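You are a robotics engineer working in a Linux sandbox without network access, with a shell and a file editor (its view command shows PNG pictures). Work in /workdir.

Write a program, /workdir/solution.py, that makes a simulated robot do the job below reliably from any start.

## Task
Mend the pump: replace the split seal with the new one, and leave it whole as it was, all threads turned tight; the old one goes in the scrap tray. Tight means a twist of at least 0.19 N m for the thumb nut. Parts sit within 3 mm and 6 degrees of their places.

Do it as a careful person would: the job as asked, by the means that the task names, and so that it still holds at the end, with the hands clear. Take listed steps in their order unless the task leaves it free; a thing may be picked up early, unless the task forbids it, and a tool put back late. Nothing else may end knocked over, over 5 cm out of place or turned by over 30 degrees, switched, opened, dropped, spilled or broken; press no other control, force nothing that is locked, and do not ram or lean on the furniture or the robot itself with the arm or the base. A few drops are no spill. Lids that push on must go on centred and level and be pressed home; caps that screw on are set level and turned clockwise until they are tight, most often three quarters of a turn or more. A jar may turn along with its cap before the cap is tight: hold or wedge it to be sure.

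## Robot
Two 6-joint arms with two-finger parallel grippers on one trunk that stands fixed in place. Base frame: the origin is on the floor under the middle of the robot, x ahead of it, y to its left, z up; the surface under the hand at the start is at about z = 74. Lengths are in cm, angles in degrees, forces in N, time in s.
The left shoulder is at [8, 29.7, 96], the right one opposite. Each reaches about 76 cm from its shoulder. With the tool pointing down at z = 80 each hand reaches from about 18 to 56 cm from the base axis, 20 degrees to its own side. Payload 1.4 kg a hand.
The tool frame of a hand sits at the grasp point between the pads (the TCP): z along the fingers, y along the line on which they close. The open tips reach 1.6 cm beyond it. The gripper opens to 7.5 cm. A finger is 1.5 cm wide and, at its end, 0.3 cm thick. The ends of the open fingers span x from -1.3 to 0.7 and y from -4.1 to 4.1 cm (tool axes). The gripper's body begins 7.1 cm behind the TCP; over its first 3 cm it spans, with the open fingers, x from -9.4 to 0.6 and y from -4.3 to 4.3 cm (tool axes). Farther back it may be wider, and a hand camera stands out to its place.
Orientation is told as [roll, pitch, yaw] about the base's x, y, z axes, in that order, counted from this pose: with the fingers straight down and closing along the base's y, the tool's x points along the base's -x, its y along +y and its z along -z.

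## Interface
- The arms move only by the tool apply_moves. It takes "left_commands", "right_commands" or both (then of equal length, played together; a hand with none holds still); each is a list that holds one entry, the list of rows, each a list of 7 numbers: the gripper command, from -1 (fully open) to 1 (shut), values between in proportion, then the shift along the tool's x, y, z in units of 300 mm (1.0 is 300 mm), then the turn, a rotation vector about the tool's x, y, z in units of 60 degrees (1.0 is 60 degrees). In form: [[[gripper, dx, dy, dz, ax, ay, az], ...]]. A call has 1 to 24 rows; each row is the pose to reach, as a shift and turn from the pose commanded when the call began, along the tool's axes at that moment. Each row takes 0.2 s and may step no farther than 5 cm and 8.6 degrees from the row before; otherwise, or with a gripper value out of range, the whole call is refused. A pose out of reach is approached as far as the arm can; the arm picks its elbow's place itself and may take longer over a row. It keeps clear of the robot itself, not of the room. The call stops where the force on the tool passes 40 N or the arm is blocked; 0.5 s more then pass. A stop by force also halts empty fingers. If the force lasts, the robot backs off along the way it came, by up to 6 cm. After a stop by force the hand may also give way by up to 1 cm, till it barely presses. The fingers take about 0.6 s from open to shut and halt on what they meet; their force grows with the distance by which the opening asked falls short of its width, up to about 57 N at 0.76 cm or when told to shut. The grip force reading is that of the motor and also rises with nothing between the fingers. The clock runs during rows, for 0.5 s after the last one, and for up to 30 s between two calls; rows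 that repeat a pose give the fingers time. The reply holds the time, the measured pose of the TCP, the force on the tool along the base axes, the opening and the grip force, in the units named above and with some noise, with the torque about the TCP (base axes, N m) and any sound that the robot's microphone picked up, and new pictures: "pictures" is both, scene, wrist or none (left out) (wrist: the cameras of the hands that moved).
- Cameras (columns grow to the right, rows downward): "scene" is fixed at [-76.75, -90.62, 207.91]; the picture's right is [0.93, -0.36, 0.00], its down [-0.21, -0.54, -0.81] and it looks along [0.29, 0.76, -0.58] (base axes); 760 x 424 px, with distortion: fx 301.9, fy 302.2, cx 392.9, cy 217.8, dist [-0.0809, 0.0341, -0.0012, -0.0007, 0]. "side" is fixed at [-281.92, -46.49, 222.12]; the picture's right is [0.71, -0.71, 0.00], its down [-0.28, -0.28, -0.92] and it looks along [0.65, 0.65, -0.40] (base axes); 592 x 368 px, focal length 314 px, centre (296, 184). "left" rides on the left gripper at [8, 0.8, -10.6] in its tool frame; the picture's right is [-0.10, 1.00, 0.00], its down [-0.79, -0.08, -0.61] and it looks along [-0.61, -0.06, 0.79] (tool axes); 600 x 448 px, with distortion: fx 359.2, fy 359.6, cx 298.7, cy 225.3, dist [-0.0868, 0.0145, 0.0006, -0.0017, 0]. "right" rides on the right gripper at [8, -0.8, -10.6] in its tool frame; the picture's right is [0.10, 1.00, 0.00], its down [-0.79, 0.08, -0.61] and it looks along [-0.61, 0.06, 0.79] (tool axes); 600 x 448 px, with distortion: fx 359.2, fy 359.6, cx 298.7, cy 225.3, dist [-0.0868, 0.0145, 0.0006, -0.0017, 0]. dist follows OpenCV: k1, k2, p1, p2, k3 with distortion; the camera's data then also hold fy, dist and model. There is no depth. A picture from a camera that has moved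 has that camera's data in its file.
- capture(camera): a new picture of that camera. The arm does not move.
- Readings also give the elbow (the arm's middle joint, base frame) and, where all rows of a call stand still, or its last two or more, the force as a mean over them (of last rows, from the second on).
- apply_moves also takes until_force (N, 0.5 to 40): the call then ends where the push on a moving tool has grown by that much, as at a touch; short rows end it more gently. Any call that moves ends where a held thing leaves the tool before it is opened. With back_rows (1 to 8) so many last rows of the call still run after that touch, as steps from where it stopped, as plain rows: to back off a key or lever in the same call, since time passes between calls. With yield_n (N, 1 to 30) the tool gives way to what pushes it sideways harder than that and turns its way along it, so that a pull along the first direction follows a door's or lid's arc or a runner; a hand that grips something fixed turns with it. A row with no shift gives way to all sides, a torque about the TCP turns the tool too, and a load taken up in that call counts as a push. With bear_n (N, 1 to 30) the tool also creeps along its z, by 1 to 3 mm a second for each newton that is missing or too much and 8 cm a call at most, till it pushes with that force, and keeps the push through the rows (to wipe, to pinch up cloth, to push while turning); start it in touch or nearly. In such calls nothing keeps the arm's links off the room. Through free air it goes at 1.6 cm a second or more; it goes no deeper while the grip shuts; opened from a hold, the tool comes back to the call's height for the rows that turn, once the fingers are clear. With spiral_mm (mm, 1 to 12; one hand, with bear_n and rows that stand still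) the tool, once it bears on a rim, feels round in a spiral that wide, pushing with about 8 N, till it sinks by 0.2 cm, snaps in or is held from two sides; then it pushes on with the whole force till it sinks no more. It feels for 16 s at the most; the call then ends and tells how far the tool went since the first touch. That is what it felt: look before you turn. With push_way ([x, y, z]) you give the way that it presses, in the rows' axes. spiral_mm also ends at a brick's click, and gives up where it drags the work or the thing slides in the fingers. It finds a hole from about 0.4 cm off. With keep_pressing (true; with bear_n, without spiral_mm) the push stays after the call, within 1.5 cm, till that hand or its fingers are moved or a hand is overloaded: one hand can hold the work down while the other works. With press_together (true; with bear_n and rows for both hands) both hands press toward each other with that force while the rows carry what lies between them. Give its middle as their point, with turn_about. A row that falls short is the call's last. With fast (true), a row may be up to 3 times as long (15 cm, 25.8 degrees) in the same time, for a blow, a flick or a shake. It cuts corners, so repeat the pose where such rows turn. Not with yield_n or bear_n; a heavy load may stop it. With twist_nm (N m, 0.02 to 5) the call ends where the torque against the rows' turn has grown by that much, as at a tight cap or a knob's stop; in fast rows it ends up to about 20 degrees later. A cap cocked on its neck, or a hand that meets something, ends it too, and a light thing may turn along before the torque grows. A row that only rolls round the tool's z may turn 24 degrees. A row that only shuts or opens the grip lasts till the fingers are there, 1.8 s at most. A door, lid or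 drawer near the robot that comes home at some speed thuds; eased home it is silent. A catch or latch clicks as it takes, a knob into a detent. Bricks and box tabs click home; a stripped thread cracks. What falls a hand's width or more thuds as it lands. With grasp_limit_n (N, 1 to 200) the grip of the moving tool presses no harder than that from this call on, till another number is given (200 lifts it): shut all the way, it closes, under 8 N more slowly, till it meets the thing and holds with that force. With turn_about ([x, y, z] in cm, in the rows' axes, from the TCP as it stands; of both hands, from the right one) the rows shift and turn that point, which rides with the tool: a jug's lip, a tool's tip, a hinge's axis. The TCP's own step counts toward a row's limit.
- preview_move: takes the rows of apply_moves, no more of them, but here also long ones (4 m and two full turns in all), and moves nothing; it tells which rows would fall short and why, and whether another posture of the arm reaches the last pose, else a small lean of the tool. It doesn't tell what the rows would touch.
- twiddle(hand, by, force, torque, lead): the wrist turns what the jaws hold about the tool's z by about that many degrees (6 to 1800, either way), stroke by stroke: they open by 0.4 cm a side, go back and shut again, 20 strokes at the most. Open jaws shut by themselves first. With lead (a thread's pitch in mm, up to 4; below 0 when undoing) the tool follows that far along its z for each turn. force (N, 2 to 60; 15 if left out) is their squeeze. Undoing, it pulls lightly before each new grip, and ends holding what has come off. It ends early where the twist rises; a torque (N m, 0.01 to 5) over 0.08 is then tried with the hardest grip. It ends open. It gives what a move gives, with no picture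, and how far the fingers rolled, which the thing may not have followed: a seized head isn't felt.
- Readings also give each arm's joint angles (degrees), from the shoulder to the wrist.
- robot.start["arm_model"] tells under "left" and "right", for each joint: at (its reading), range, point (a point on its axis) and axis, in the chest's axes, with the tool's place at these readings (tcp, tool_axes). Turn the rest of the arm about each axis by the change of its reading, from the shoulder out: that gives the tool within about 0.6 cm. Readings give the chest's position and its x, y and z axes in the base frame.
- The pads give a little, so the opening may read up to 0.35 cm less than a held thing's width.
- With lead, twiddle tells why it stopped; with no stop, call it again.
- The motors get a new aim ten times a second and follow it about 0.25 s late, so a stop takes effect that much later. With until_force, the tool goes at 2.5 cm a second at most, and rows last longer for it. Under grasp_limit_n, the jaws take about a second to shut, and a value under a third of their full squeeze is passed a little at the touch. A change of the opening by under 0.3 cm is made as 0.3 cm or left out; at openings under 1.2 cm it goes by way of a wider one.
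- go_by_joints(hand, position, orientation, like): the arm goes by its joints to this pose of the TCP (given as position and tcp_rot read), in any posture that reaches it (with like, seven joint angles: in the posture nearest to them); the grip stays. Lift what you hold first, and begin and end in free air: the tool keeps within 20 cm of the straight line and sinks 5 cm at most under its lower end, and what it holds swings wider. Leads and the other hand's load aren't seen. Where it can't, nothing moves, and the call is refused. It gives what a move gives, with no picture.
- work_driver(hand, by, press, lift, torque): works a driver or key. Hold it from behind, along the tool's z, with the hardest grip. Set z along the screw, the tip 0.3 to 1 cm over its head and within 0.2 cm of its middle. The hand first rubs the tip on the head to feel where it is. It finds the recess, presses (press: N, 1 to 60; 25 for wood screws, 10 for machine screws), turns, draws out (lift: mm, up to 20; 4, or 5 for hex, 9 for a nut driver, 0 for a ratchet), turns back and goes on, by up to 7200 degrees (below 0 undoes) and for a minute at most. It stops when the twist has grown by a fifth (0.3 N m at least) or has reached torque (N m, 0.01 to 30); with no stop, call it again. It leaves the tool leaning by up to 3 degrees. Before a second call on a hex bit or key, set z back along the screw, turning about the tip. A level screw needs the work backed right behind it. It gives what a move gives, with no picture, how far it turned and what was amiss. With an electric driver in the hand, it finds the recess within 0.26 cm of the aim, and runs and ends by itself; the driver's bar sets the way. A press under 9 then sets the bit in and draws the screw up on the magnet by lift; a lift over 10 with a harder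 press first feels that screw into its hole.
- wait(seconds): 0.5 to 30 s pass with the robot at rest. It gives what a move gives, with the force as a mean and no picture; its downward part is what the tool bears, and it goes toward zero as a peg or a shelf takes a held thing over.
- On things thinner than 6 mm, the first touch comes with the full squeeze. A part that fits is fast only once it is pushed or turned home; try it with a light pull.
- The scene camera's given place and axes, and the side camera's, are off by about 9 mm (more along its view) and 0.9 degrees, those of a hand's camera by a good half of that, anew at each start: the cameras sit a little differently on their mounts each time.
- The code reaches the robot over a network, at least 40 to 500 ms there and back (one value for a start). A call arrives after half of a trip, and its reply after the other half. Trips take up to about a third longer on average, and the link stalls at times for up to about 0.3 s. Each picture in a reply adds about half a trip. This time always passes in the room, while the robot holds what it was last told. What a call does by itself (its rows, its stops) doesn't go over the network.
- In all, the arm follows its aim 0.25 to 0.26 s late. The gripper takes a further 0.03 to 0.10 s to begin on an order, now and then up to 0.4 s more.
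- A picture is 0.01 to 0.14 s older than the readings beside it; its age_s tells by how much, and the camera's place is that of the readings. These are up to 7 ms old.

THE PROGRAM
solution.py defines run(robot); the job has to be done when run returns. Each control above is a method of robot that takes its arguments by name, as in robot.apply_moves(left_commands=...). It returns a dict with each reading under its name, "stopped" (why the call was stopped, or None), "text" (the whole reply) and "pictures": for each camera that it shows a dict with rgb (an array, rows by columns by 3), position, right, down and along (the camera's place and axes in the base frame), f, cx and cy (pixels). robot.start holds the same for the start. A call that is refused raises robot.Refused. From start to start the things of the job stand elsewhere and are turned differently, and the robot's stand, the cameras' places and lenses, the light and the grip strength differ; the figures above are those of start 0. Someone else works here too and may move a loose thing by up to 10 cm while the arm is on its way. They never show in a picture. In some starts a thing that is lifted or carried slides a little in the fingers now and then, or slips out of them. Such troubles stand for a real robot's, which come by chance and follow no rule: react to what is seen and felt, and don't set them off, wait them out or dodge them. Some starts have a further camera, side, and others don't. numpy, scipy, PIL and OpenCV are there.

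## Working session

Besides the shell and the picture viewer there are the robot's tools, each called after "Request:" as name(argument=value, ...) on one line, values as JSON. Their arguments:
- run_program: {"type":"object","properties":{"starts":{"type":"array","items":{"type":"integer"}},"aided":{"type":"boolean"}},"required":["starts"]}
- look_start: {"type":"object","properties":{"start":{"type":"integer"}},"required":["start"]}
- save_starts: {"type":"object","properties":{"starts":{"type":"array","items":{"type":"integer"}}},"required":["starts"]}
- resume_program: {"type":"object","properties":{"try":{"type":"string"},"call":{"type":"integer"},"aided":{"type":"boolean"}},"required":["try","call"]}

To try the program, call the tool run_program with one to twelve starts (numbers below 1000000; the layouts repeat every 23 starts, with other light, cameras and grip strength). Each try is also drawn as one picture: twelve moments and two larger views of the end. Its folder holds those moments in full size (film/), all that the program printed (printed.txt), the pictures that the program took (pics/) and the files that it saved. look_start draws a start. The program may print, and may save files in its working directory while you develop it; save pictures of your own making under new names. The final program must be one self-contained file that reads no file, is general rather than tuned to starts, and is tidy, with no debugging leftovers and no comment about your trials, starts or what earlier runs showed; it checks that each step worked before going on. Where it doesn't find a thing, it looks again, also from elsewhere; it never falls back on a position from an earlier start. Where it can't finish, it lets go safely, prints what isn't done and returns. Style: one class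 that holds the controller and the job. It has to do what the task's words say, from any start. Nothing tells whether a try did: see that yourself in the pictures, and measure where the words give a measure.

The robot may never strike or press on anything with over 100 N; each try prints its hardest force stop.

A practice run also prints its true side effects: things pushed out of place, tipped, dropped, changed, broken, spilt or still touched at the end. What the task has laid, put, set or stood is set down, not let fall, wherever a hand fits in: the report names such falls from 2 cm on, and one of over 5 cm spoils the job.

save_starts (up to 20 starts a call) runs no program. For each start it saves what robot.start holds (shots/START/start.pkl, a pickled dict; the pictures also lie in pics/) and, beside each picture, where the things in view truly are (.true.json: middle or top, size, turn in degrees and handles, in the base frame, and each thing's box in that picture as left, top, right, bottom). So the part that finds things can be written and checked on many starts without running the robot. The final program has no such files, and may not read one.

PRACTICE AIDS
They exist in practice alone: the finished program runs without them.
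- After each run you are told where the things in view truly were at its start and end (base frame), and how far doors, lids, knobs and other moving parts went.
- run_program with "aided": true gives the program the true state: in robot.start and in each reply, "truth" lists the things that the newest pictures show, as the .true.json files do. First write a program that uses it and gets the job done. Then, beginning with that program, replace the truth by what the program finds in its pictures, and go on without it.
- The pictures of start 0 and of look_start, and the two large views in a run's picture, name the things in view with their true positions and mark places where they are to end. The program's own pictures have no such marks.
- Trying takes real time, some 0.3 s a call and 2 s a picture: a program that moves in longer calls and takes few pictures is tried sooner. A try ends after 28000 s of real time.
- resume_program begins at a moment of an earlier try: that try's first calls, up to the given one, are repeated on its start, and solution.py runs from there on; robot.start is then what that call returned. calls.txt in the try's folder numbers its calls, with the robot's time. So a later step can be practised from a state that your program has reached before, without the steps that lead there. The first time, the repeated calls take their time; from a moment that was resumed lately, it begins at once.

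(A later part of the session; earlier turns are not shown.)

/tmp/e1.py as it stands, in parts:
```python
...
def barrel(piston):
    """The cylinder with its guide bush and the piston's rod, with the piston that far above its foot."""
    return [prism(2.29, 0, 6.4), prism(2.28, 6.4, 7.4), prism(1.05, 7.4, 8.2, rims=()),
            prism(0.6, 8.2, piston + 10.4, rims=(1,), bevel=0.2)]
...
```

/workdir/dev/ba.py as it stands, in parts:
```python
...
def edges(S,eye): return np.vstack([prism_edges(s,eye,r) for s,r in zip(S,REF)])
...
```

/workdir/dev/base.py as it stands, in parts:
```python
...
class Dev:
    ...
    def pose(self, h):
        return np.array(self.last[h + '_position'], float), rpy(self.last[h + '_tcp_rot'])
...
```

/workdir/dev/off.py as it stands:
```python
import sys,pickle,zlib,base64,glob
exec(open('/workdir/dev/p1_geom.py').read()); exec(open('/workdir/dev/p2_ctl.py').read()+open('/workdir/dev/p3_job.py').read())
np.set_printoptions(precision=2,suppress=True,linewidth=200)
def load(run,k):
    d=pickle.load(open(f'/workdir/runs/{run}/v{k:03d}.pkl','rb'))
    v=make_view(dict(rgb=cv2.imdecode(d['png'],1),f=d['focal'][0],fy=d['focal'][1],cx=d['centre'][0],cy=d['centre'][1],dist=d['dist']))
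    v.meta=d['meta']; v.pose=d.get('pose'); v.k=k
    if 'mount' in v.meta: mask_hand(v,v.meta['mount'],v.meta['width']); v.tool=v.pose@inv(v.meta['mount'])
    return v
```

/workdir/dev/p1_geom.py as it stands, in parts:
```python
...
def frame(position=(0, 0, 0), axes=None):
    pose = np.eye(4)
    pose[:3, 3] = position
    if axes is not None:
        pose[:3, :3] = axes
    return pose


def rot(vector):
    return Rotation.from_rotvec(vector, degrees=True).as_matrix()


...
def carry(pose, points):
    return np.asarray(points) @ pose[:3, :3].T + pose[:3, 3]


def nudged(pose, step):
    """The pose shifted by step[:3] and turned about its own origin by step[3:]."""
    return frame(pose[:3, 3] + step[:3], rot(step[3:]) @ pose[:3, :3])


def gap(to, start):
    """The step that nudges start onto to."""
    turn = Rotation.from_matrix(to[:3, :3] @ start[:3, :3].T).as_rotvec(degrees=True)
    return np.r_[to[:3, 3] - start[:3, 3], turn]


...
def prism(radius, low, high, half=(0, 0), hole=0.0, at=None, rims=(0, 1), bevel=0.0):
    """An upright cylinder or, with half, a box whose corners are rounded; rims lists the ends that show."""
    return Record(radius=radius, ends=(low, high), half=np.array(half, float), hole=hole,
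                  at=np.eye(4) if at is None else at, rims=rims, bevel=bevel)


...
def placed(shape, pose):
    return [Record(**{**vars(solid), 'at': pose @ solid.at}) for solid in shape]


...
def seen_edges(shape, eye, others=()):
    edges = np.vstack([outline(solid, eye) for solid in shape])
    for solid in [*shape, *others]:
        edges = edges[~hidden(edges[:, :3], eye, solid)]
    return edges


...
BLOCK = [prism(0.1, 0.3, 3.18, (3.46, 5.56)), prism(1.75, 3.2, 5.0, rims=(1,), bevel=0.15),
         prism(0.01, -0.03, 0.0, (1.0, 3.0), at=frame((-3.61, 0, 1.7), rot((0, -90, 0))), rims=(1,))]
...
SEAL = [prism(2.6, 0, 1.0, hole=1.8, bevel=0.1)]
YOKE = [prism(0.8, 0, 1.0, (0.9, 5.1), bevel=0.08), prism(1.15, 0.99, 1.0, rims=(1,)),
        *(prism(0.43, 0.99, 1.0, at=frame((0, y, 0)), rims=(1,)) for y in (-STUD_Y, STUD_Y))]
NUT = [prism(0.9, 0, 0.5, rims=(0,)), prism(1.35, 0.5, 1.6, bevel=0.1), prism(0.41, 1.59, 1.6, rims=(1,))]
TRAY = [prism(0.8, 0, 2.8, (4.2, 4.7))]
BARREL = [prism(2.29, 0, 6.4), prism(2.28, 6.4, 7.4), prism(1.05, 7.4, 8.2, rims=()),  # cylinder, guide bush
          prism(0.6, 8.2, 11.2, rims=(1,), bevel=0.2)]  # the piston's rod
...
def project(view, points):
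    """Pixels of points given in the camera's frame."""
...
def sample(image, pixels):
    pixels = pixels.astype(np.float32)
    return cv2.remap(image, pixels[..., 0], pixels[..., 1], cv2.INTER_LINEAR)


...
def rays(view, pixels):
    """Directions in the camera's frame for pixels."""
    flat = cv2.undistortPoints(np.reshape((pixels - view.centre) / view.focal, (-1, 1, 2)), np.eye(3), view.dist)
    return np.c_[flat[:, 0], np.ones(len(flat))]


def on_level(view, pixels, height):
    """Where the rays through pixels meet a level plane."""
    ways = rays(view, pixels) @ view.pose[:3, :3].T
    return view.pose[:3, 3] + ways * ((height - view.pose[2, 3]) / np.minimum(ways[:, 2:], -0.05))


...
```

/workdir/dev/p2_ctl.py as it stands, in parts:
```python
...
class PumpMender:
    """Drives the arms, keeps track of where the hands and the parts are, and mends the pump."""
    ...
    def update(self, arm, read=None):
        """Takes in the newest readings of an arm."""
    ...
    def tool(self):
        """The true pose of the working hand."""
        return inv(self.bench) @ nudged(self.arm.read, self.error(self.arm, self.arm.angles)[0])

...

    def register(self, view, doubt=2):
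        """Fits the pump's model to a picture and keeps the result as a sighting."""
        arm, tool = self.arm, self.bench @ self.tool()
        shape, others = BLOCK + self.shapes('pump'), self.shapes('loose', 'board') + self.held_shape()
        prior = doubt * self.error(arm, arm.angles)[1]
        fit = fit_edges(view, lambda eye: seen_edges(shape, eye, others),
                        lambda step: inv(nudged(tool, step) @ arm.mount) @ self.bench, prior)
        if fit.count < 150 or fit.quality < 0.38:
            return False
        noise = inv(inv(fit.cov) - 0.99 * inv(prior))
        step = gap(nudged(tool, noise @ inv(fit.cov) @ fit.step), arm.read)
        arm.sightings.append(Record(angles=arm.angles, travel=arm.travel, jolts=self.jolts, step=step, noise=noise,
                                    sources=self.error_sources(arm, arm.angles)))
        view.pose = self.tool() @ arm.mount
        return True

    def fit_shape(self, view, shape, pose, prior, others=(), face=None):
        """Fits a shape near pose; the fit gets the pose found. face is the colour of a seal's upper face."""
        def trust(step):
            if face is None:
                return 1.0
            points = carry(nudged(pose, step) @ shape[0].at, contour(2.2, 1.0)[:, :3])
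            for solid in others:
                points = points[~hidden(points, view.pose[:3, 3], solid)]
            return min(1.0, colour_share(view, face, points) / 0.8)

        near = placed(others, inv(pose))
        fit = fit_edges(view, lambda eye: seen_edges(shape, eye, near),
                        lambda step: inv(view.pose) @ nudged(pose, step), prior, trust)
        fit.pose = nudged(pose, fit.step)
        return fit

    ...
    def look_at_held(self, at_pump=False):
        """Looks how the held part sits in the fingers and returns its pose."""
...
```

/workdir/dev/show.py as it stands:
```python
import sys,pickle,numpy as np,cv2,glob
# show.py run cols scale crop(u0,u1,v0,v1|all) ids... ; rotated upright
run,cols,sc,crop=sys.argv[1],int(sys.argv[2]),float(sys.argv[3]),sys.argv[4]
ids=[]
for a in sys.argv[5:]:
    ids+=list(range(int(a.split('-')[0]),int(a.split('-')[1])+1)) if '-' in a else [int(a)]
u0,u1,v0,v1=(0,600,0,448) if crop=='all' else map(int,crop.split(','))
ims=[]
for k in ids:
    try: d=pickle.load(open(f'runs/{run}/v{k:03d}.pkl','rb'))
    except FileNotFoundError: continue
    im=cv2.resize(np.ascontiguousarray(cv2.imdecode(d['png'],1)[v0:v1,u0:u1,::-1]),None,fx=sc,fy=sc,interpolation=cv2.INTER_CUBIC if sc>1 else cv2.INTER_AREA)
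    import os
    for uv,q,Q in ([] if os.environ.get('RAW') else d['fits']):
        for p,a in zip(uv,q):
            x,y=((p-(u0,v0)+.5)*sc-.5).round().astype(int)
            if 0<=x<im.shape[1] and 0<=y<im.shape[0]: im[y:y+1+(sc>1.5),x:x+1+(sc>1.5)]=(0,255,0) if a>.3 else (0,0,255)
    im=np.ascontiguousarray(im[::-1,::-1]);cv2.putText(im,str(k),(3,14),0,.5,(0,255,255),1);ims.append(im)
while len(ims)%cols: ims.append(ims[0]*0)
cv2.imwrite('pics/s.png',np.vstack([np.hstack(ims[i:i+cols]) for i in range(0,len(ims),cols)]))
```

View /workdir/pics/s.png

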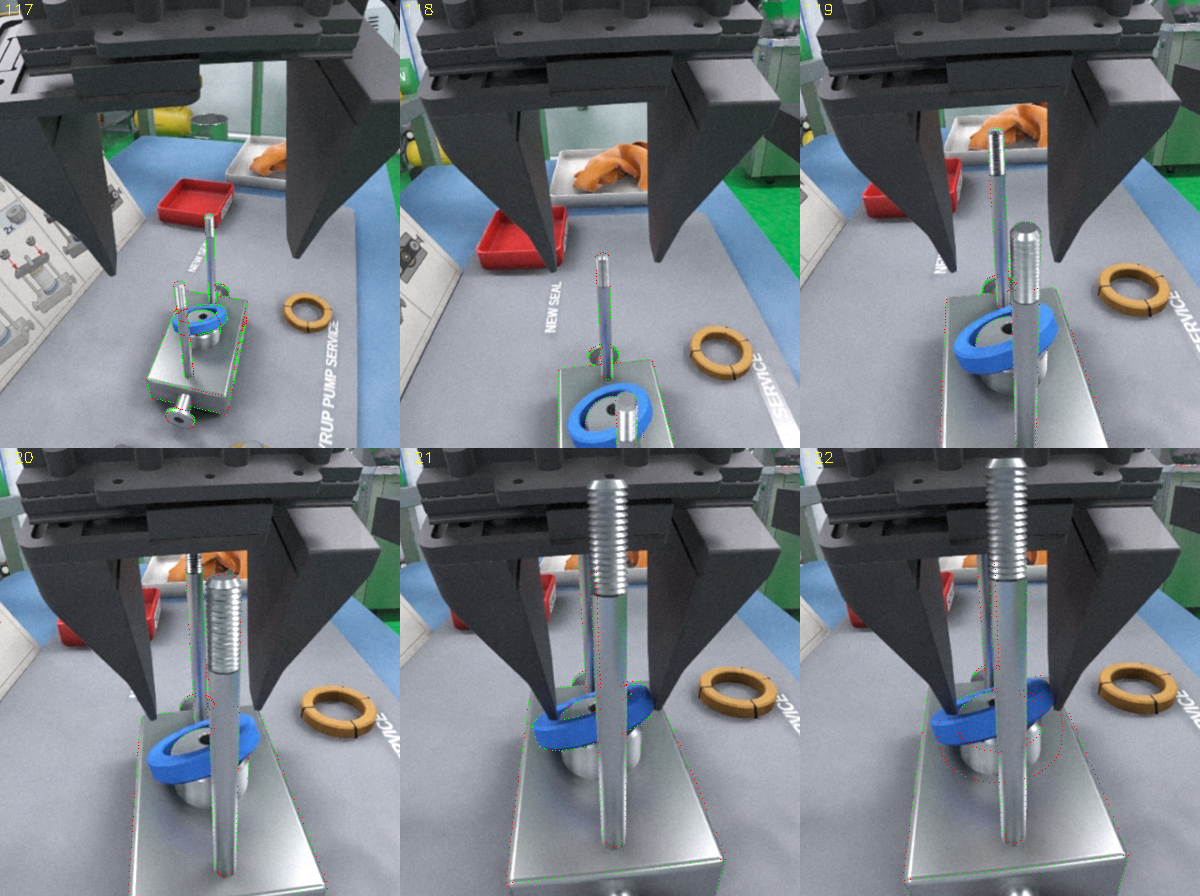

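```bash
cd /workdir && cat > dev/an11.py <<'EOF'
exec(open('/workdir/dev/off.py').read())
for run,ks in (('032_start2',(109,117,118,119,120,121,122)),('032_start0',(55,56,57,58,82,83)),('032_start4',(56,57,58,59))):
  for k in ks:
    v=load(run,k); g=cv2.cvtColor(v.rgb,cv2.COLOR_RGB2GRAY).astype(np.float32); out=[]
    for y in (4.5,-4.5):
        d=v.pose[:2,3]-(0,y); a0=np.arctan2(d[1],d[0]); zs=np.arange(10.8,12.4,.01)
        P=np.array([[(.39*np.cos(a0+a),y+.39*np.sin(a0+a),z) for a in np.linspace(-.9,.9,9)] for z in zs])
        s=sample(g,project(v,carry(inv(v.pose),P))).mean(1); ds=np.gradient(s)
        out.append('%.2f/%.2f/%.2f'%(zs[np.argmin(s)],zs[np.argmin(ds)],zs[np.argmax(ds)]))
    rs=np.arange(.1,.9,.01); A=np.linspace(0,6.28,24)
    P=np.array([[(r*np.cos(a),r*np.sin(a),5) for a in A] for r in rs]); s=np.median(sample(g,project(v,carry(inv(v.pose),P))),1)
    print(run,k,v.pose[:3,3],'min/fall/rise',out,'hole %.2f'%rs[np.argmax(np.gradient(s))],v.meta.get('reg',[0,0,0])[1:3])
EOF
python3 dev/an11.py; RAW=1 python3 dev/show.py 032_start2 3 3.0 230,360,150,400 119-121
```

```text
032_start2 109 [-6.79 21.76 30.74] min/fall/rise ['10.80/11.67/11.92', '11.13/10.94/12.03'] hole 0.80 (np.float64(0.5900040675912596), 628)
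032_start2 117 [-6.89 21.91 30.83] min/fall/rise ['10.80/12.20/11.88', '11.77/11.68/11.93'] hole 0.34 (np.float64(0.5997164313024593), 626)
032_start2 118 [ 1.21 12.08 25.75] min/fall/rise ['10.80/12.22/11.39', '11.88/11.83/11.99'] hole 0.42 (np.float64(0.6139723648888584), 297)
032_start2 119 [ 1.14 12.07 18.56] min/fall/rise ['11.80/11.77/11.84', '11.83/11.78/11.89'] hole 0.41 (np.float64(0.5295924536405191), 339)
032_start2 120 [ 1.11 11.98 16.11] min/fall/rise ['11.86/11.84/11.89', '11.84/12.33/11.88'] hole 0.34 (np.float64(0.5061609909004398), 327)
032_start2 121 [ 0.82 12.05 14.21] min/fall/rise ['11.86/11.83/11.88', '11.54/10.89/11.59'] hole 0.44 (np.float64(0.4899475384307913), 300)
032_start2 122 [ 0.81 11.91 13.87] min/fall/rise ['11.85/12.09/11.88', '12.39/12.38/11.39'] hole 0.40 (np.float64(0.46222067206627915), 271)
032_start0 55 [ 0.67 10.55 23.85] min/fall/rise ['10.80/12.34/12.39', '11.85/11.78/11.91'] hole 0.22 (np.float64(0.5960303048099739), 356)
032_start0 56 [ 0.63 10.66 17.03] min/fall/rise ['11.82/11.79/11.87', '11.88/12.39/11.95'] hole 0.23 (np.float64(0.5586413901074239), 415)
032_start0 57 [ 0.73 10.61 13.36] min/fall/rise ['11.90/11.88/11.93', '12.13/12.10/11.68'] hole 0.71 (np.float64(0.515780169270914), 410)
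032_start0 58 [ 0.74 10.6  13.37] min/fall/rise ['11.91/11.88/11.93', '12.13/12.11/11.67'] hole 0.21 (np.float64(0.513719513959954), 409)
032_start0 82 [ 0.58 10.18 24.52] min/fall/rise ['10.80/12.39/12.36', '10.80/11.91/12.06'] hole 0.74 (np.float64(0.5563373508419782), 271)
032_start0 83 [ 0.78 10.45 18.1 ] min/fall/rise ['11.77/11.74/11.81', '11.92/11.90/11.98'] hole 0.19 (np.float64(0.47694126789198893), 292)
032_start4 56 [ 0.2  10.92 16.77] min/fall/rise ['11.86/11.83/11.90', '11.88/10.80/11.95'] hole 0.45 (np.float64(0.4896522246594266), 424)
032_start4 57 [ 0.2  10.93 13.22] min/fall/rise ['11.89/11.87/11.92', '11.53/11.14/10.95'] hole 0.10 (np.float64(0.45453197698260045), 397)
032_start4 58 [ 0.2  10.93 13.22] min/fall/rise ['11.89/11.87/11.92', '12.16/11.17/10.96'] hole 0.84 (np.float64(0.4502740377055349), 397)
032_start4 59 [ 0.26 10.87 12.  ] min/fall/rise ['12.35/12.32/11.92', '11.74/11.67/11.80'] hole 0.78 (np.float64(0.46648131415977223), 372)
```

View /workdir/pics/s.png

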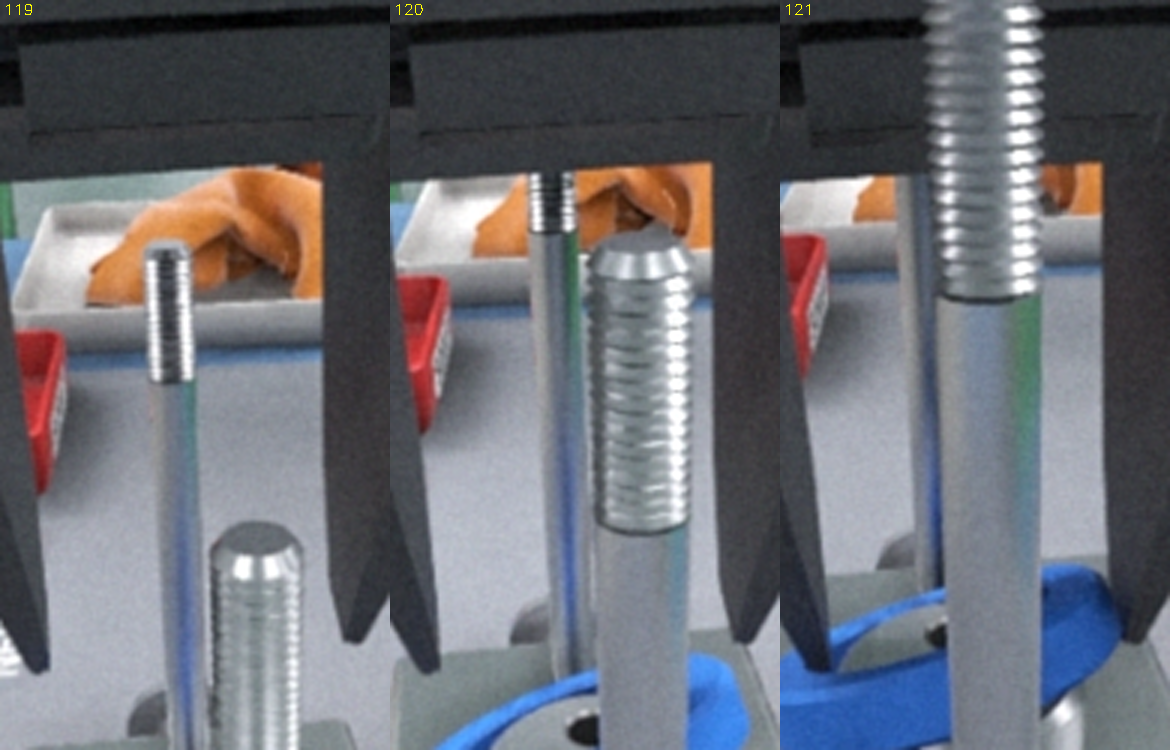

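```bash
cd /workdir && python3 dev/show.py 032_start0 3 1.45 140,420,0,448 83 84 88; python3 - <<'EOF'
exec(open('/workdir/dev/off.py').read())
for k in range(82,91):
    v=load('032_start0',k); m=v.meta
    print(k,m['reg'][1:], 'sd',np.sqrt(m['cov0'].diagonal()), v.pose[:3,3])
EOF
```

```text
82 (np.float64(0.5563373508419782), 271, array([-0.09, -0.12,  0.18,  0.12,  0.07, -0.42])) sd [0.18 0.18 0.08 0.24 0.23 0.6 ] [ 0.58 10.18 24.52]
83 (np.float64(0.47694126789198893), 292, array([-0.04, -0.04,  0.09,  0.04, -0.3 , -0.32])) sd [0.1  0.1  0.07 0.22 0.21 0.32] [ 0.78 10.45 18.1 ]
84 (np.float64(0.4876188114977826), 236, array([ 0.  , -0.16,  0.18,  0.32,  0.05,  0.08])) sd [0.07 0.09 0.06 0.23 0.19 0.22] [ 0.7  10.28 15.14]
85 (np.float64(0.5300074858360583), 242, array([ 0.05, -0.02,  0.  ,  0.24, -0.17,  0.08])) sd [0.02 0.04 0.04 0.22 0.1  0.12] [ 0.72 10.11 15.22]
86 (np.float64(0.5538830269770396), 243, array([ 0.01,  0.04,  0.03,  0.15, -0.11,  0.09])) sd [0.03 0.04 0.04 0.21 0.1  0.11] [ 0.82 10.1  15.32]
87 (np.float64(0.5936664306745206), 248, array([ 0.01,  0.04, -0.  ,  0.14, -0.07,  0.07])) sd [0.02 0.04 0.03 0.17 0.09 0.09] [ 0.86 10.04 15.33]
88 (np.float64(0.6210614268796599), 245, array([ 0.01,  0.02, -0.01,  0.11, -0.06,  0.02])) sd [0.02 0.04 0.03 0.16 0.09 0.09] [ 0.92 10.04 15.38]
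89 (np.float64(0.5056780663297457), 241, array([ 0.06, -0.01,  0.06,  0.06, -0.03,  0.05])) sd [0.03 0.04 0.04 0.16 0.11 0.11] [ 0.7   9.89 14.52]
90 (np.float64(0.5102695515811421), 239, array([ 0.03,  0.01,  0.03,  0.01, -0.04,  0.07])) sd [0.02 0.04 0.03 0.16 0.1  0.1 ] [ 0.69  9.86 14.51]
```

View /workdir/pics/s.png

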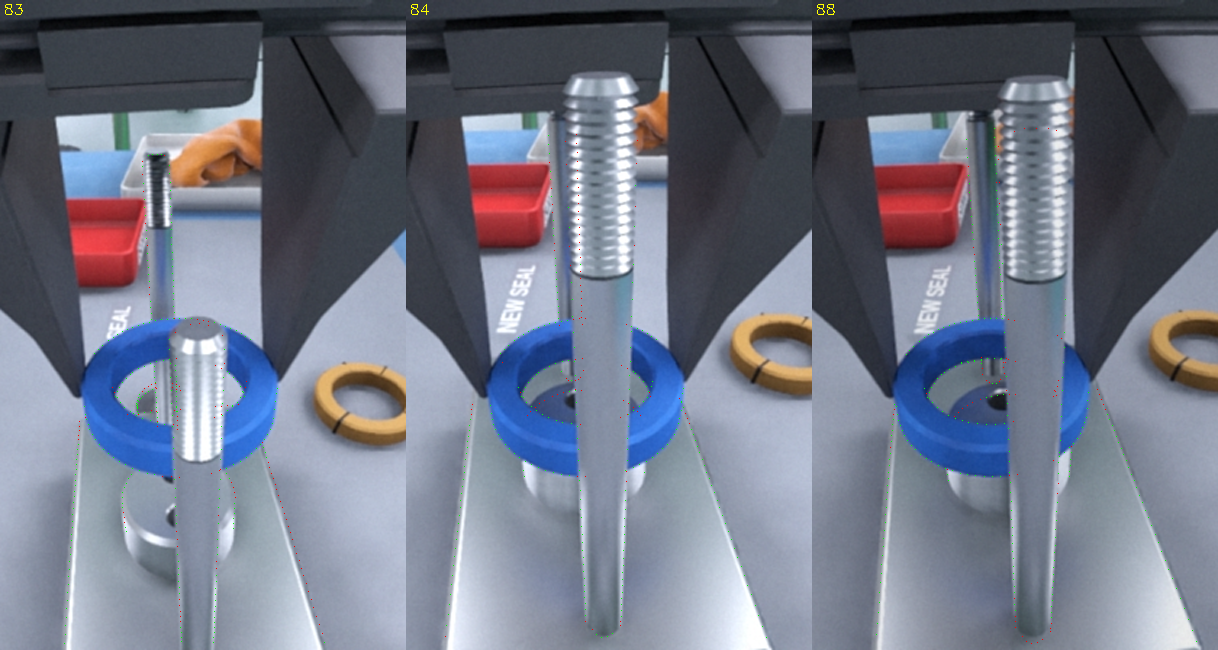

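```bash
cd /workdir && grep -n "hand -> pump" runs/032_start*/log.txt | cut -c1-90; cat > dev/replay.py <<'EOF'
exec(open('/workdir/dev/off.py').read())
class Replay(PumpMender):
    def __init__(s,run,call):
        s.__dict__.update(pickle.loads(zlib.decompress(base64.b64decode(open(f'/workdir/runs/{run}/state_{call}.txt').read()))))
        s.old_seal.shape=s.new_seal.shape=SEAL; s.yoke.shape,s.tray.shape,s.barrel.shape=YOKE,TRAY,BARREL
        for n in s.nuts: n.shape=NUT
        s.run=run
    def snapshot(s):
        v=load(s.run,s.k); m=v.meta; a=s.arm
        a.read,a.angles,a.width,a.travel=m['read'],m['angles'],m['width'],m['travel']
        v.pose=s.tool()@a.mount; s.view=v
        return v
    def truth(s,name):
        t=s.view.meta['truth']; b=[a for a in t if a['name']=='valve block']; p=[a for a in t if name in a['name']]
        if not b or not p: return None
        b=b[0]; return carry(inv(frame((*b['centre'][:2],74.8),rot((0,0,b['yaw']+90)))),p[0]['centre'])
CASES=[('032_start0',191,range(82,92)),('032_start0',None,range(113,122)),('032_start2',232,range(101,106)),('032_start4',194,range(83,94)),('032_start4',238,range(102,113))]
EOF
```

```text
runs/032_start0/log.txt:113:>> new seal: hand -> pump call 191 t 330.7 left
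runs/032_start0/log.txt:148:>> new seal: hand -> pump call 226 t 361.4 left
runs/032_start0/log.txt:165:>> new seal: hand -> pump call 246 t 387.2 left
runs/032_start0/log.txt:180:>> new seal: hand -> pump call 262 t 403.3 left
runs/032_start2/log.txt:133:>> new seal: hand -> pump call 216 t 394.2 left
runs/032_start2/log.txt:147:>> new seal: hand -> pump call 232 t 412.5 left
runs/032_start4/log.txt:116:>> new seal: hand -> pump call 194 t 370.5 left
runs/032_start4/log.txt:144:>> new seal: hand -> pump call 221 t 400.6 left
runs/032_start4/log.txt:157:>> new seal: hand -> pump call 238 t 426.8 left
```

```bash
cd /workdir && sed -i "s/('032_start0',None/('032_start0',262/" dev/replay.py && cat > dev/an12.py <<'EOF'
exec(open('/workdir/dev/replay.py').read())
opt=set(sys.argv[1].split(','))
if 'sq' in opt:
    def shape_of(self,part):
        n=min(1,(self.arm.width+.17)/5.2)
        return placed(SEAL,np.diag([2-n,n,1,1])) if part is self.arm.held and part.shape is SEAL else part.shape
    PumpMender.shape_of=shape_of
if 'hole' in opt: BLOCK.append(prism(.41,4.99,5.0,rims=(1,)))
if 'thread' in opt:
    for y in (-4.5,4.5): BLOCK.append(prism(.39,11.81,11.82,at=frame((0,y,0)),rims=(1,)))
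for o in opt:
  if o.startswith('sparse'):
    _seg=segment; STEP=float(o[6:])
    def segment(start,end):
        start,way=np.array(start,float),np.subtract(end,start)
        count=max(2,round(norm(way)/(STEP if norm(way)>4 else .25)))
        return np.c_[start+(np.arange(count)[:,None]+.5)/count*way,np.tile(way/norm(way),(count,1))]
if 'near' in opt:
    def unmasked(view,pose,edges):
        if not len(edges): return edges
        P=carry(pose,edges[:,:3]); uv=project(view,P)
        near=(carry(view.meta['mount'],P)[:,0]>.8)&(uv>3).all(1)&(uv<(596,444)).all(1)
        return edges[(sample(view.free,uv[None])[0]>.99)|near]
import inspect
if any(o.startswith('sparse') for o in opt):
    src=open('/workdir/dev/p2_ctl.py').read(); i=src.index('    def register'); j=src.index('    def fit_shape')
    import textwrap; exec(textwrap.dedent(src[i:j]).replace('< 150','< 60')); PumpMender.register=register
out=[]
for run,call,ks in CASES:
    r=Replay(run,call); E=[]
    for k in ks:
        r.k=k; P=r.look_at_held(True); t=r.truth('new seal'); e=carry(P,(0,0,.5))-t; E.append(e)
        if 'v' in opt: print(k,t,e,r.view.pose[:3,3])
    E=np.array(E); out.append(E[2:]); print('  ',run,E[0],E[1],E[2],'rest',E[3:].mean(0),E[3:].std(0))
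E=np.vstack(out); print(sys.argv[1],E.mean(0),E.std(0))
EOF
(python3 dev/an12.py none; python3 dev/an12.py sq; python3 dev/an12.py sq,hole ) > /tmp/a 2>&1 & (python3 dev/an12.py sq,hole,near; python3 dev/an12.py sq,hole,near,sparse.75;  python3 dev/an12.py sq,hole,near,thread,sparse.75) > /tmp/b 2>&1; wait; cat /tmp/a /tmp/b
```

```text
   032_start0 [0.06 0.03 0.31] [-0.01  0.12  0.22] [-0.01 -0.06  0.4 ] rest [ 0.03 -0.17  0.4 ] [0.03 0.03 0.04]
   032_start0 [0.06 0.06 0.28] [0.08 0.13 0.31] [-0.01 -0.03  0.36] rest [ 0.03 -0.15  0.39] [0.03 0.07 0.04]
   032_start2 [0.06 0.06 0.29] [-0.    0.05  0.14] [0.05 0.08 0.17] rest [0.05 0.12 0.09] [0.03 0.05 0.05]
   032_start4 [0.06 0.17 0.31] [0.05 0.26 0.33] [0.01 0.23 0.34] rest [0.   0.05 0.35] [0.03 0.06 0.03]
   032_start4 [0.   0.06 0.24] [0.03 0.06 0.19] [ 0.05 -0.02  0.25] rest [-0.02 -0.1   0.28] [0.02 0.06 0.01]
none [ 0.01 -0.06  0.33] [0.03 0.12 0.09]
   032_start0 [ 0.04 -0.23  0.1 ] [-0.04 -0.18 -0.04] [-0.03 -0.38  0.12] rest [ 0.   -0.49  0.12] [0.03 0.03 0.04]
   032_start0 [ 0.04 -0.18  0.08] [ 0.05 -0.17  0.07] [-0.04 -0.35  0.09] rest [ 0.01 -0.45  0.13] [0.03 0.09 0.04]
   032_start2 [ 0.04 -0.18  0.1 ] [-0.03 -0.28 -0.11] [ 0.01 -0.27 -0.1 ] rest [ 0.02 -0.24 -0.19] [0.03 0.05 0.05]
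   032_start4 [ 0.05 -0.07  0.13] [ 0.04 -0.05  0.09] [ 0.   -0.09  0.09] rest [-0.   -0.24  0.1 ] [0.03 0.04 0.04]
   032_start4 [-0.   -0.19  0.06] [ 0.02 -0.25 -0.05] [ 0.05 -0.35 -0.  ] rest [-0.02 -0.43  0.02] [0.02 0.05 0.01]
sq [-0.   -0.37  0.07] [0.03 0.12 0.09]
   032_start0 [ 0.03 -0.23  0.1 ] [-0.04 -0.21 -0.03] [-0.03 -0.39  0.12] rest [ 0.   -0.49  0.13] [0.03 0.03 0.04]
   032_start0 [ 0.04 -0.18  0.08] [ 0.05 -0.16  0.07] [-0.04 -0.35  0.09] rest [ 0.01 -0.46  0.13] [0.03 0.09 0.04]
   032_start2 [ 0.04 -0.18  0.1 ] [-0.03 -0.29 -0.12] [ 0.01 -0.27 -0.11] rest [ 0.02 -0.25 -0.19] [0.03 0.05 0.05]
   032_start4 [ 0.05 -0.07  0.13] [ 0.04 -0.05  0.09] [ 0.   -0.1   0.09] rest [-0.   -0.24  0.1 ] [0.03 0.04 0.04]
   032_start4 [-0.   -0.19  0.06] [ 0.02 -0.25 -0.05] [ 0.05 -0.35 -0.  ] rest [-0.02 -0.43  0.02] [0.02 0.05 0.01]
sq,hole [-0.   -0.37  0.07] [0.03 0.12 0.09]
   032_start0 [ 0.04 -0.23  0.09] [-0.04 -0.22 -0.04] [-0.04 -0.4   0.1 ] rest [-0.   -0.52  0.09] [0.03 0.03 0.05]
   032_start0 [ 0.04 -0.18  0.08] [ 0.05 -0.17  0.07] [-0.03 -0.34  0.07] rest [ 0.01 -0.46  0.13] [0.03 0.09 0.04]
   032_start2 [ 0.04 -0.18  0.1 ] [-0.03 -0.29 -0.12] [ 0.02 -0.25 -0.07] rest [ 0.02 -0.22 -0.16] [0.03 0.05 0.07]
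   032_start4 [ 0.05 -0.07  0.13] [ 0.04 -0.05  0.09] [-0.   -0.06  0.05] rest [-0.   -0.24  0.09] [0.03 0.04 0.03]
   032_start4 [-0.   -0.2   0.05] [ 0.02 -0.25 -0.05] [ 0.05 -0.35 -0.01] rest [-0.02 -0.41 -0.02] [0.02 0.05 0.02]
sq,hole,near [-0.   -0.37  0.05] [0.03 0.13 0.08]
   032_start0 [ 0.04 -0.27  0.03] [-0.05 -0.23 -0.12] [-0.03 -0.34 -0.17] rest [-0.   -0.47 -0.07] [0.03 0.09 0.05]
   032_start0 [ 0.04 -0.2   0.05] [ 0.04 -0.24 -0.01] [-0.04 -0.38 -0.01] rest [ 0.   -0.49  0.09] [0.04 0.1  0.03]
   032_start2 [-0.01 -0.2   0.07] [-0.04 -0.35 -0.28] [ 0.01 -0.31 -0.17] rest [ 0.02 -0.27 -0.23] [0.03 0.04 0.04]
   032_start4 [ 0.06 -0.09  0.1 ] [ 0.04 -0.08  0.06] [ 0.01 -0.11  0.03] rest [ 0.   -0.24  0.08] [0.03 0.05 0.03]
   032_start4 [ 0.01 -0.21  0.03] [ 0.02 -0.31 -0.11] [ 0.06 -0.38 -0.07] rest [-0.01 -0.42 -0.05] [0.02 0.04 0.02]
sq,hole,near,sparse.75 [-0.   -0.38 -0.02] [0.03 0.12 0.1 ]
   032_start0 [ 0.04 -0.27  0.03] [-0.05 -0.26 -0.1 ] [ 0.02 -0.44 -0.02] rest [ 0.08 -0.11 -0.06] [0.03 0.08 0.05]
Traceback (most recent call last):
  File "/workdir/dev/an12.py", line 32, in <module>
    r.k=k; P=r.look_at_held(True); t=r.truth('new seal'); e=carry(P,(0,0,.5))-t; E.append(e)
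             ~~~~~~~~~~~~~~^^^^^^
  File "<string>", line 372, in look_at_held
  File "<string>", line 321, in look
Setback: the pump is not where it was
```

```bash
cd /workdir && cat > dev/an13.py <<'EOF'
exec(open('/workdir/dev/replay.py').read())
BLOCK.append(prism(.41,4.99,5.0,rims=(1,)))
for y in (-4.5,4.5): BLOCK.append(prism(.39,11.81,11.82,at=frame((0,y,0)),rims=(1,)))
def draw(v,pose,sc=2.6,crop=(170,400,0,448)):
    u0,u1,v0,v1=crop
    im=cv2.resize(np.ascontiguousarray(v.rgb[v0:v1,u0:u1,::-1]),None,fx=sc,fy=sc,interpolation=cv2.INTER_CUBIC)
    E=seen_edges(BLOCK,pose[:3,3]); uv=project(v,carry(inv(pose),E[:,:3]))
    for p in uv:
        x,y=((p-(u0,v0)+.5)*sc-.5).round().astype(int)
        if 0<=x<im.shape[1] and 0<=y<im.shape[0]: im[y:y+2,x:x+2]=(0,0,255)
    return im[::-1,::-1]
if __name__=='__main__':
    v=load('032_start0',88)
    cv2.imwrite('pics/s.png',np.hstack([draw(v,nudged(v.pose,np.array(s))) for s in ([0,.47,-.12,0,0,0],[0,.17,-.4,0,0,0])]))
EOF
python3 dev/an13.py
```

```text
(no output)
```

View /workdir/pics/s.png

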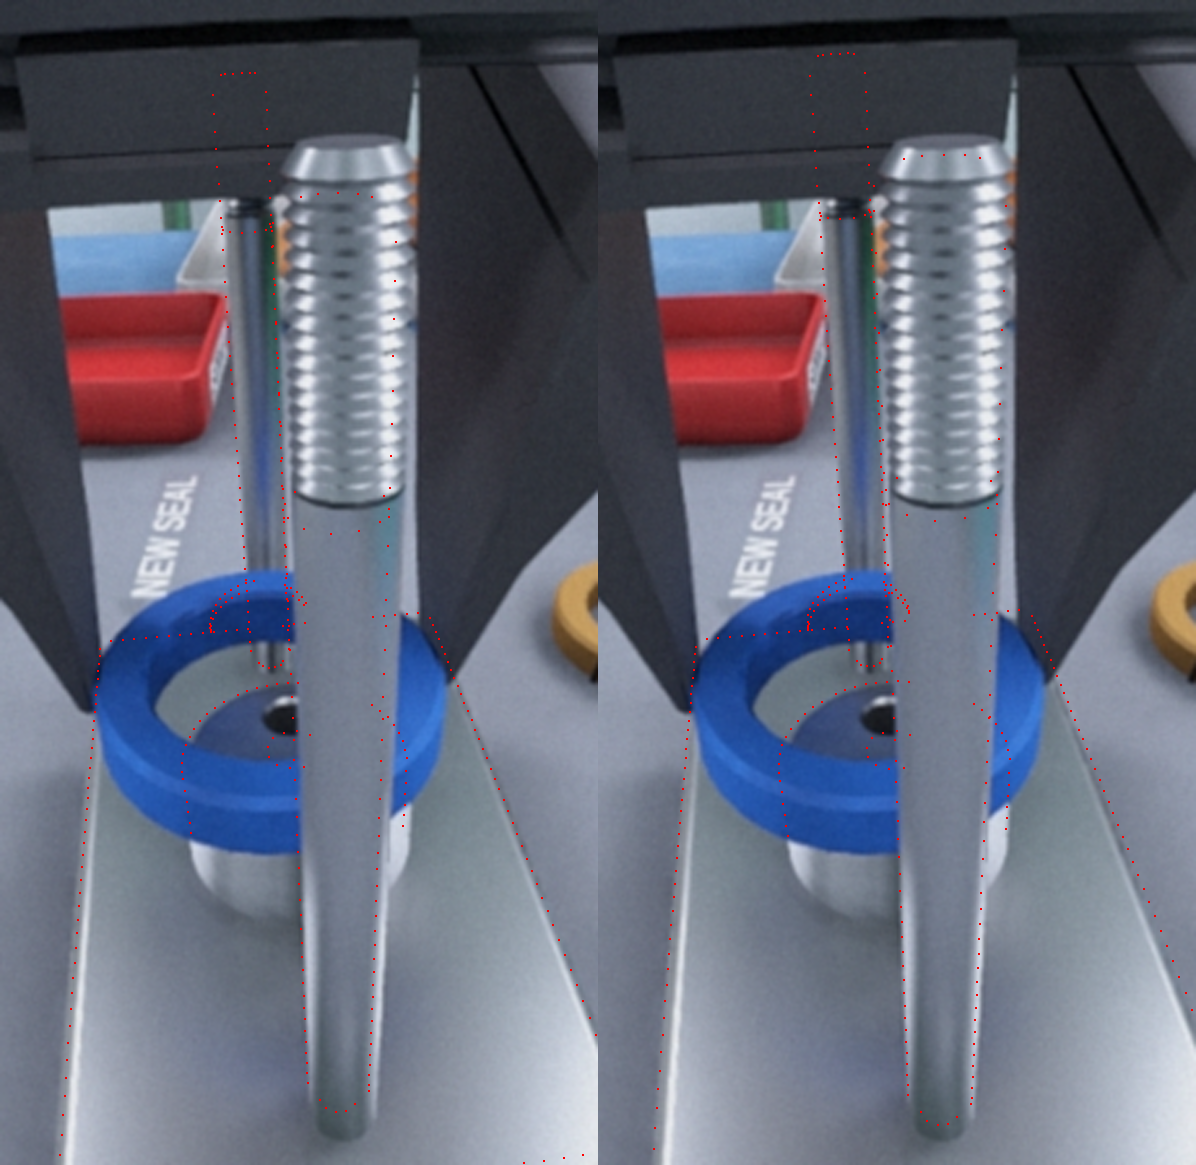

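```bash
cd /workdir && cat > dev/an14.py <<'EOF'
exec(open('/workdir/dev/an13.py').read().split("if __name__")[0])
from scipy.optimize import least_squares
v=load('032_start0',88)
pts=[((348,141),(0,4.5,14)),((349,505),(.06,4.89,11.83)),((343,1140),(.06,4.9,3.2)),((297,716),(0,0,5)),((272,672),(0,-4.1,3.2)),((249,215),(0,-4.1,11.83))]
uv=np.array([((598-1-x+.5)/2.6-.5+170,(1165-1-y+.5)/2.6-.5) for (x,y),_ in pts]); P=np.array([p for _,p in pts],float)
f=lambda s:np.r_[(project(v,carry(inv(nudged(v.pose,s)),P))-uv).ravel(),s[3:]*(.1,1,1)]
r=least_squares(f,np.zeros(6)); print(r.x,r.fun, nudged(v.pose,r.x)[:3,3])
M=v.meta['mount']; print(gap(inv(v.meta['mount']),np.eye(4)), v.meta['mount'][:3,3])
cv2.imwrite('pics/s.png',draw(v,nudged(v.pose,r.x)))
EOF
python3 dev/an14.py
```

```text
[ 0.06  0.18 -0.51  0.06  0.11 -0.15] [ -0.02   0.01   0.13   0.72  -0.19   3.73   0.5  -10.35  -0.38   2.65  -0.18   2.28   0.01   0.11  -0.15] [ 0.98 10.22 14.87]
[ -0.05  -0.32  12.71  28.17  31.13 -91.65] [  7.43   0.77 -10.29]
```

View /workdir/pics/s.png

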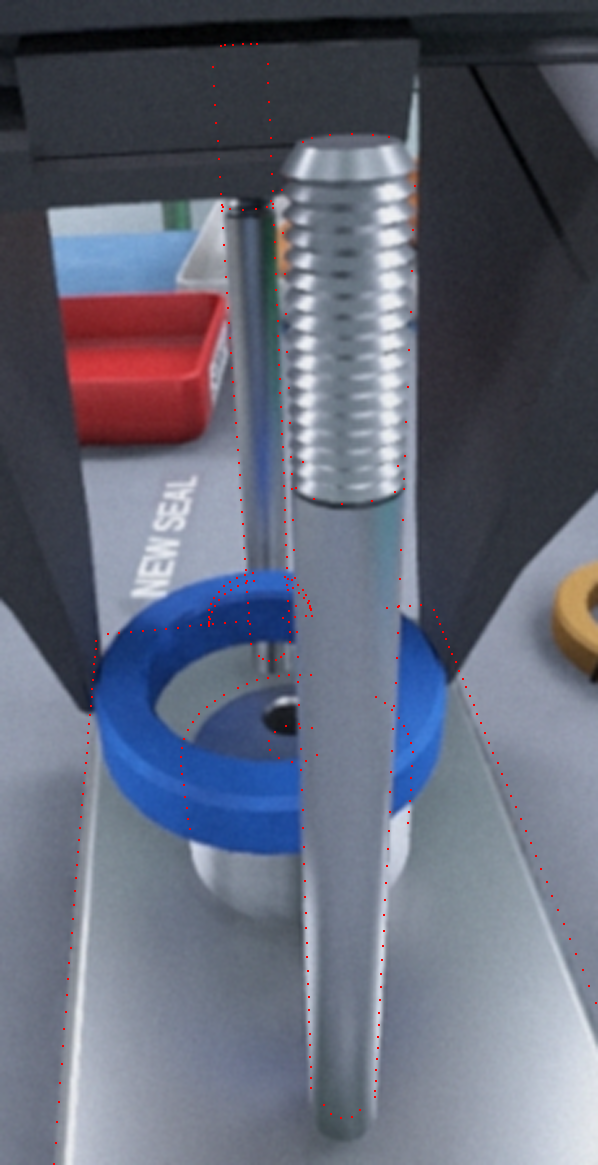

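```bash
cd /workdir && cat > dev/an14.py <<'EOF'
exec(open('/workdir/dev/an13.py').read().split("if __name__")[0])
from scipy.optimize import least_squares
v=load('032_start0',88)
print(v.focal,v.centre,v.dist)
def pix(x,y): return np.array([(598-1-x+.5)/2.6-.5+170,(1165-1-y+.5)/2.6-.5])
def f(s,show=False):
    T=nudged(v.pose,s[:6]); th=s[6]
    pts=[((348,141),(0,4.5,14)),((349,505),(.06,4.89,th)),((343,1140),(.06,4.9,3.2)),((297,716),(0,0,5)),((272,672),(0,-4.1,3.2)),((249,215),(0,-4.1,th))]
    uv=np.array([pix(*a) for a,_ in pts]); P=np.array([p for _,p in pts],float)
    r=(project(v,carry(inv(T),P))-uv).ravel()
    if show:
        v.pose0=v.pose; v.pose=T
        print('block',on_level(v,np.array([pix(80,900),pix(545,900)]),3.12),'spigot',on_level(v,np.array([pix(191,850),pix(410,845)]),3.6))
        a,b=rays(v,np.array([pix(294,520),pix(403,520)])); d=norm(T[:3,3]-(0,4.5,11.5)); print('stud r',d*np.arccos(a@b/norm(a)/norm(b))/2)
    return np.r_[r,s[3:6]*(.1,1,1)]
r=least_squares(f,np.r_[np.zeros(6),11.83]); print(r.x,r.fun, nudged(v.pose,r.x[:6])[:3,3]); T=nudged(v.pose,r.x[:6]); f(r.x,True)
cv2.imwrite('pics/s.png',draw(v,T))
EOF
python3 dev/an14.py
```

```text
[359.2 359.6] [298.7 225.3] [-0.09  0.01  0.   -0.    0.  ]
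[ 0.07  0.22 -0.53 -0.03  0.14 -0.16 11.78] [-0.04  1.11  0.14 -0.5  -0.15  4.41  0.53 -9.95 -0.35  2.8  -0.28  0.97 -0.    0.14 -0.16] [ 0.99 10.26 14.85]
block [[ 3.49  1.03  3.12]
 [-3.45  1.93  3.12]] spigot [[ 1.73  0.67  3.6 ]
 [-1.59  1.02  3.6 ]]
stud r 0.38907158134120884
```

```bash
cd /workdir && sed -i 's/((297,716),(0,0,5))/((297,716),(0,s[7],5))/; s/np.r_\[np.zeros(6),11.83\]/np.r_[np.zeros(6),11.83,0]/' dev/an14.py && python3 dev/an14.py && RAW=1 python3 dev/show.py 032_start0 2 4 220,360,0,130 82 83
```

```text
[359.2 359.6] [298.7 225.3] [-0.09  0.01  0.   -0.    0.  ]
[ 0.04  0.17 -0.56 -0.45  0.09 -0.06 11.83 -0.73] [ 0.06  0.03  0.01 -0.03 -0.74  0.15  2.17 -0.38 -0.93  0.13 -0.62  0.09 -0.05  0.09 -0.06] [ 0.97 10.21 14.82]
block [[ 3.5   0.88  3.12]
 [-3.45  1.78  3.12]] spigot [[ 1.74  0.52  3.6 ]
 [-1.59  0.86  3.6 ]]
stud r 0.38574035449942556
```

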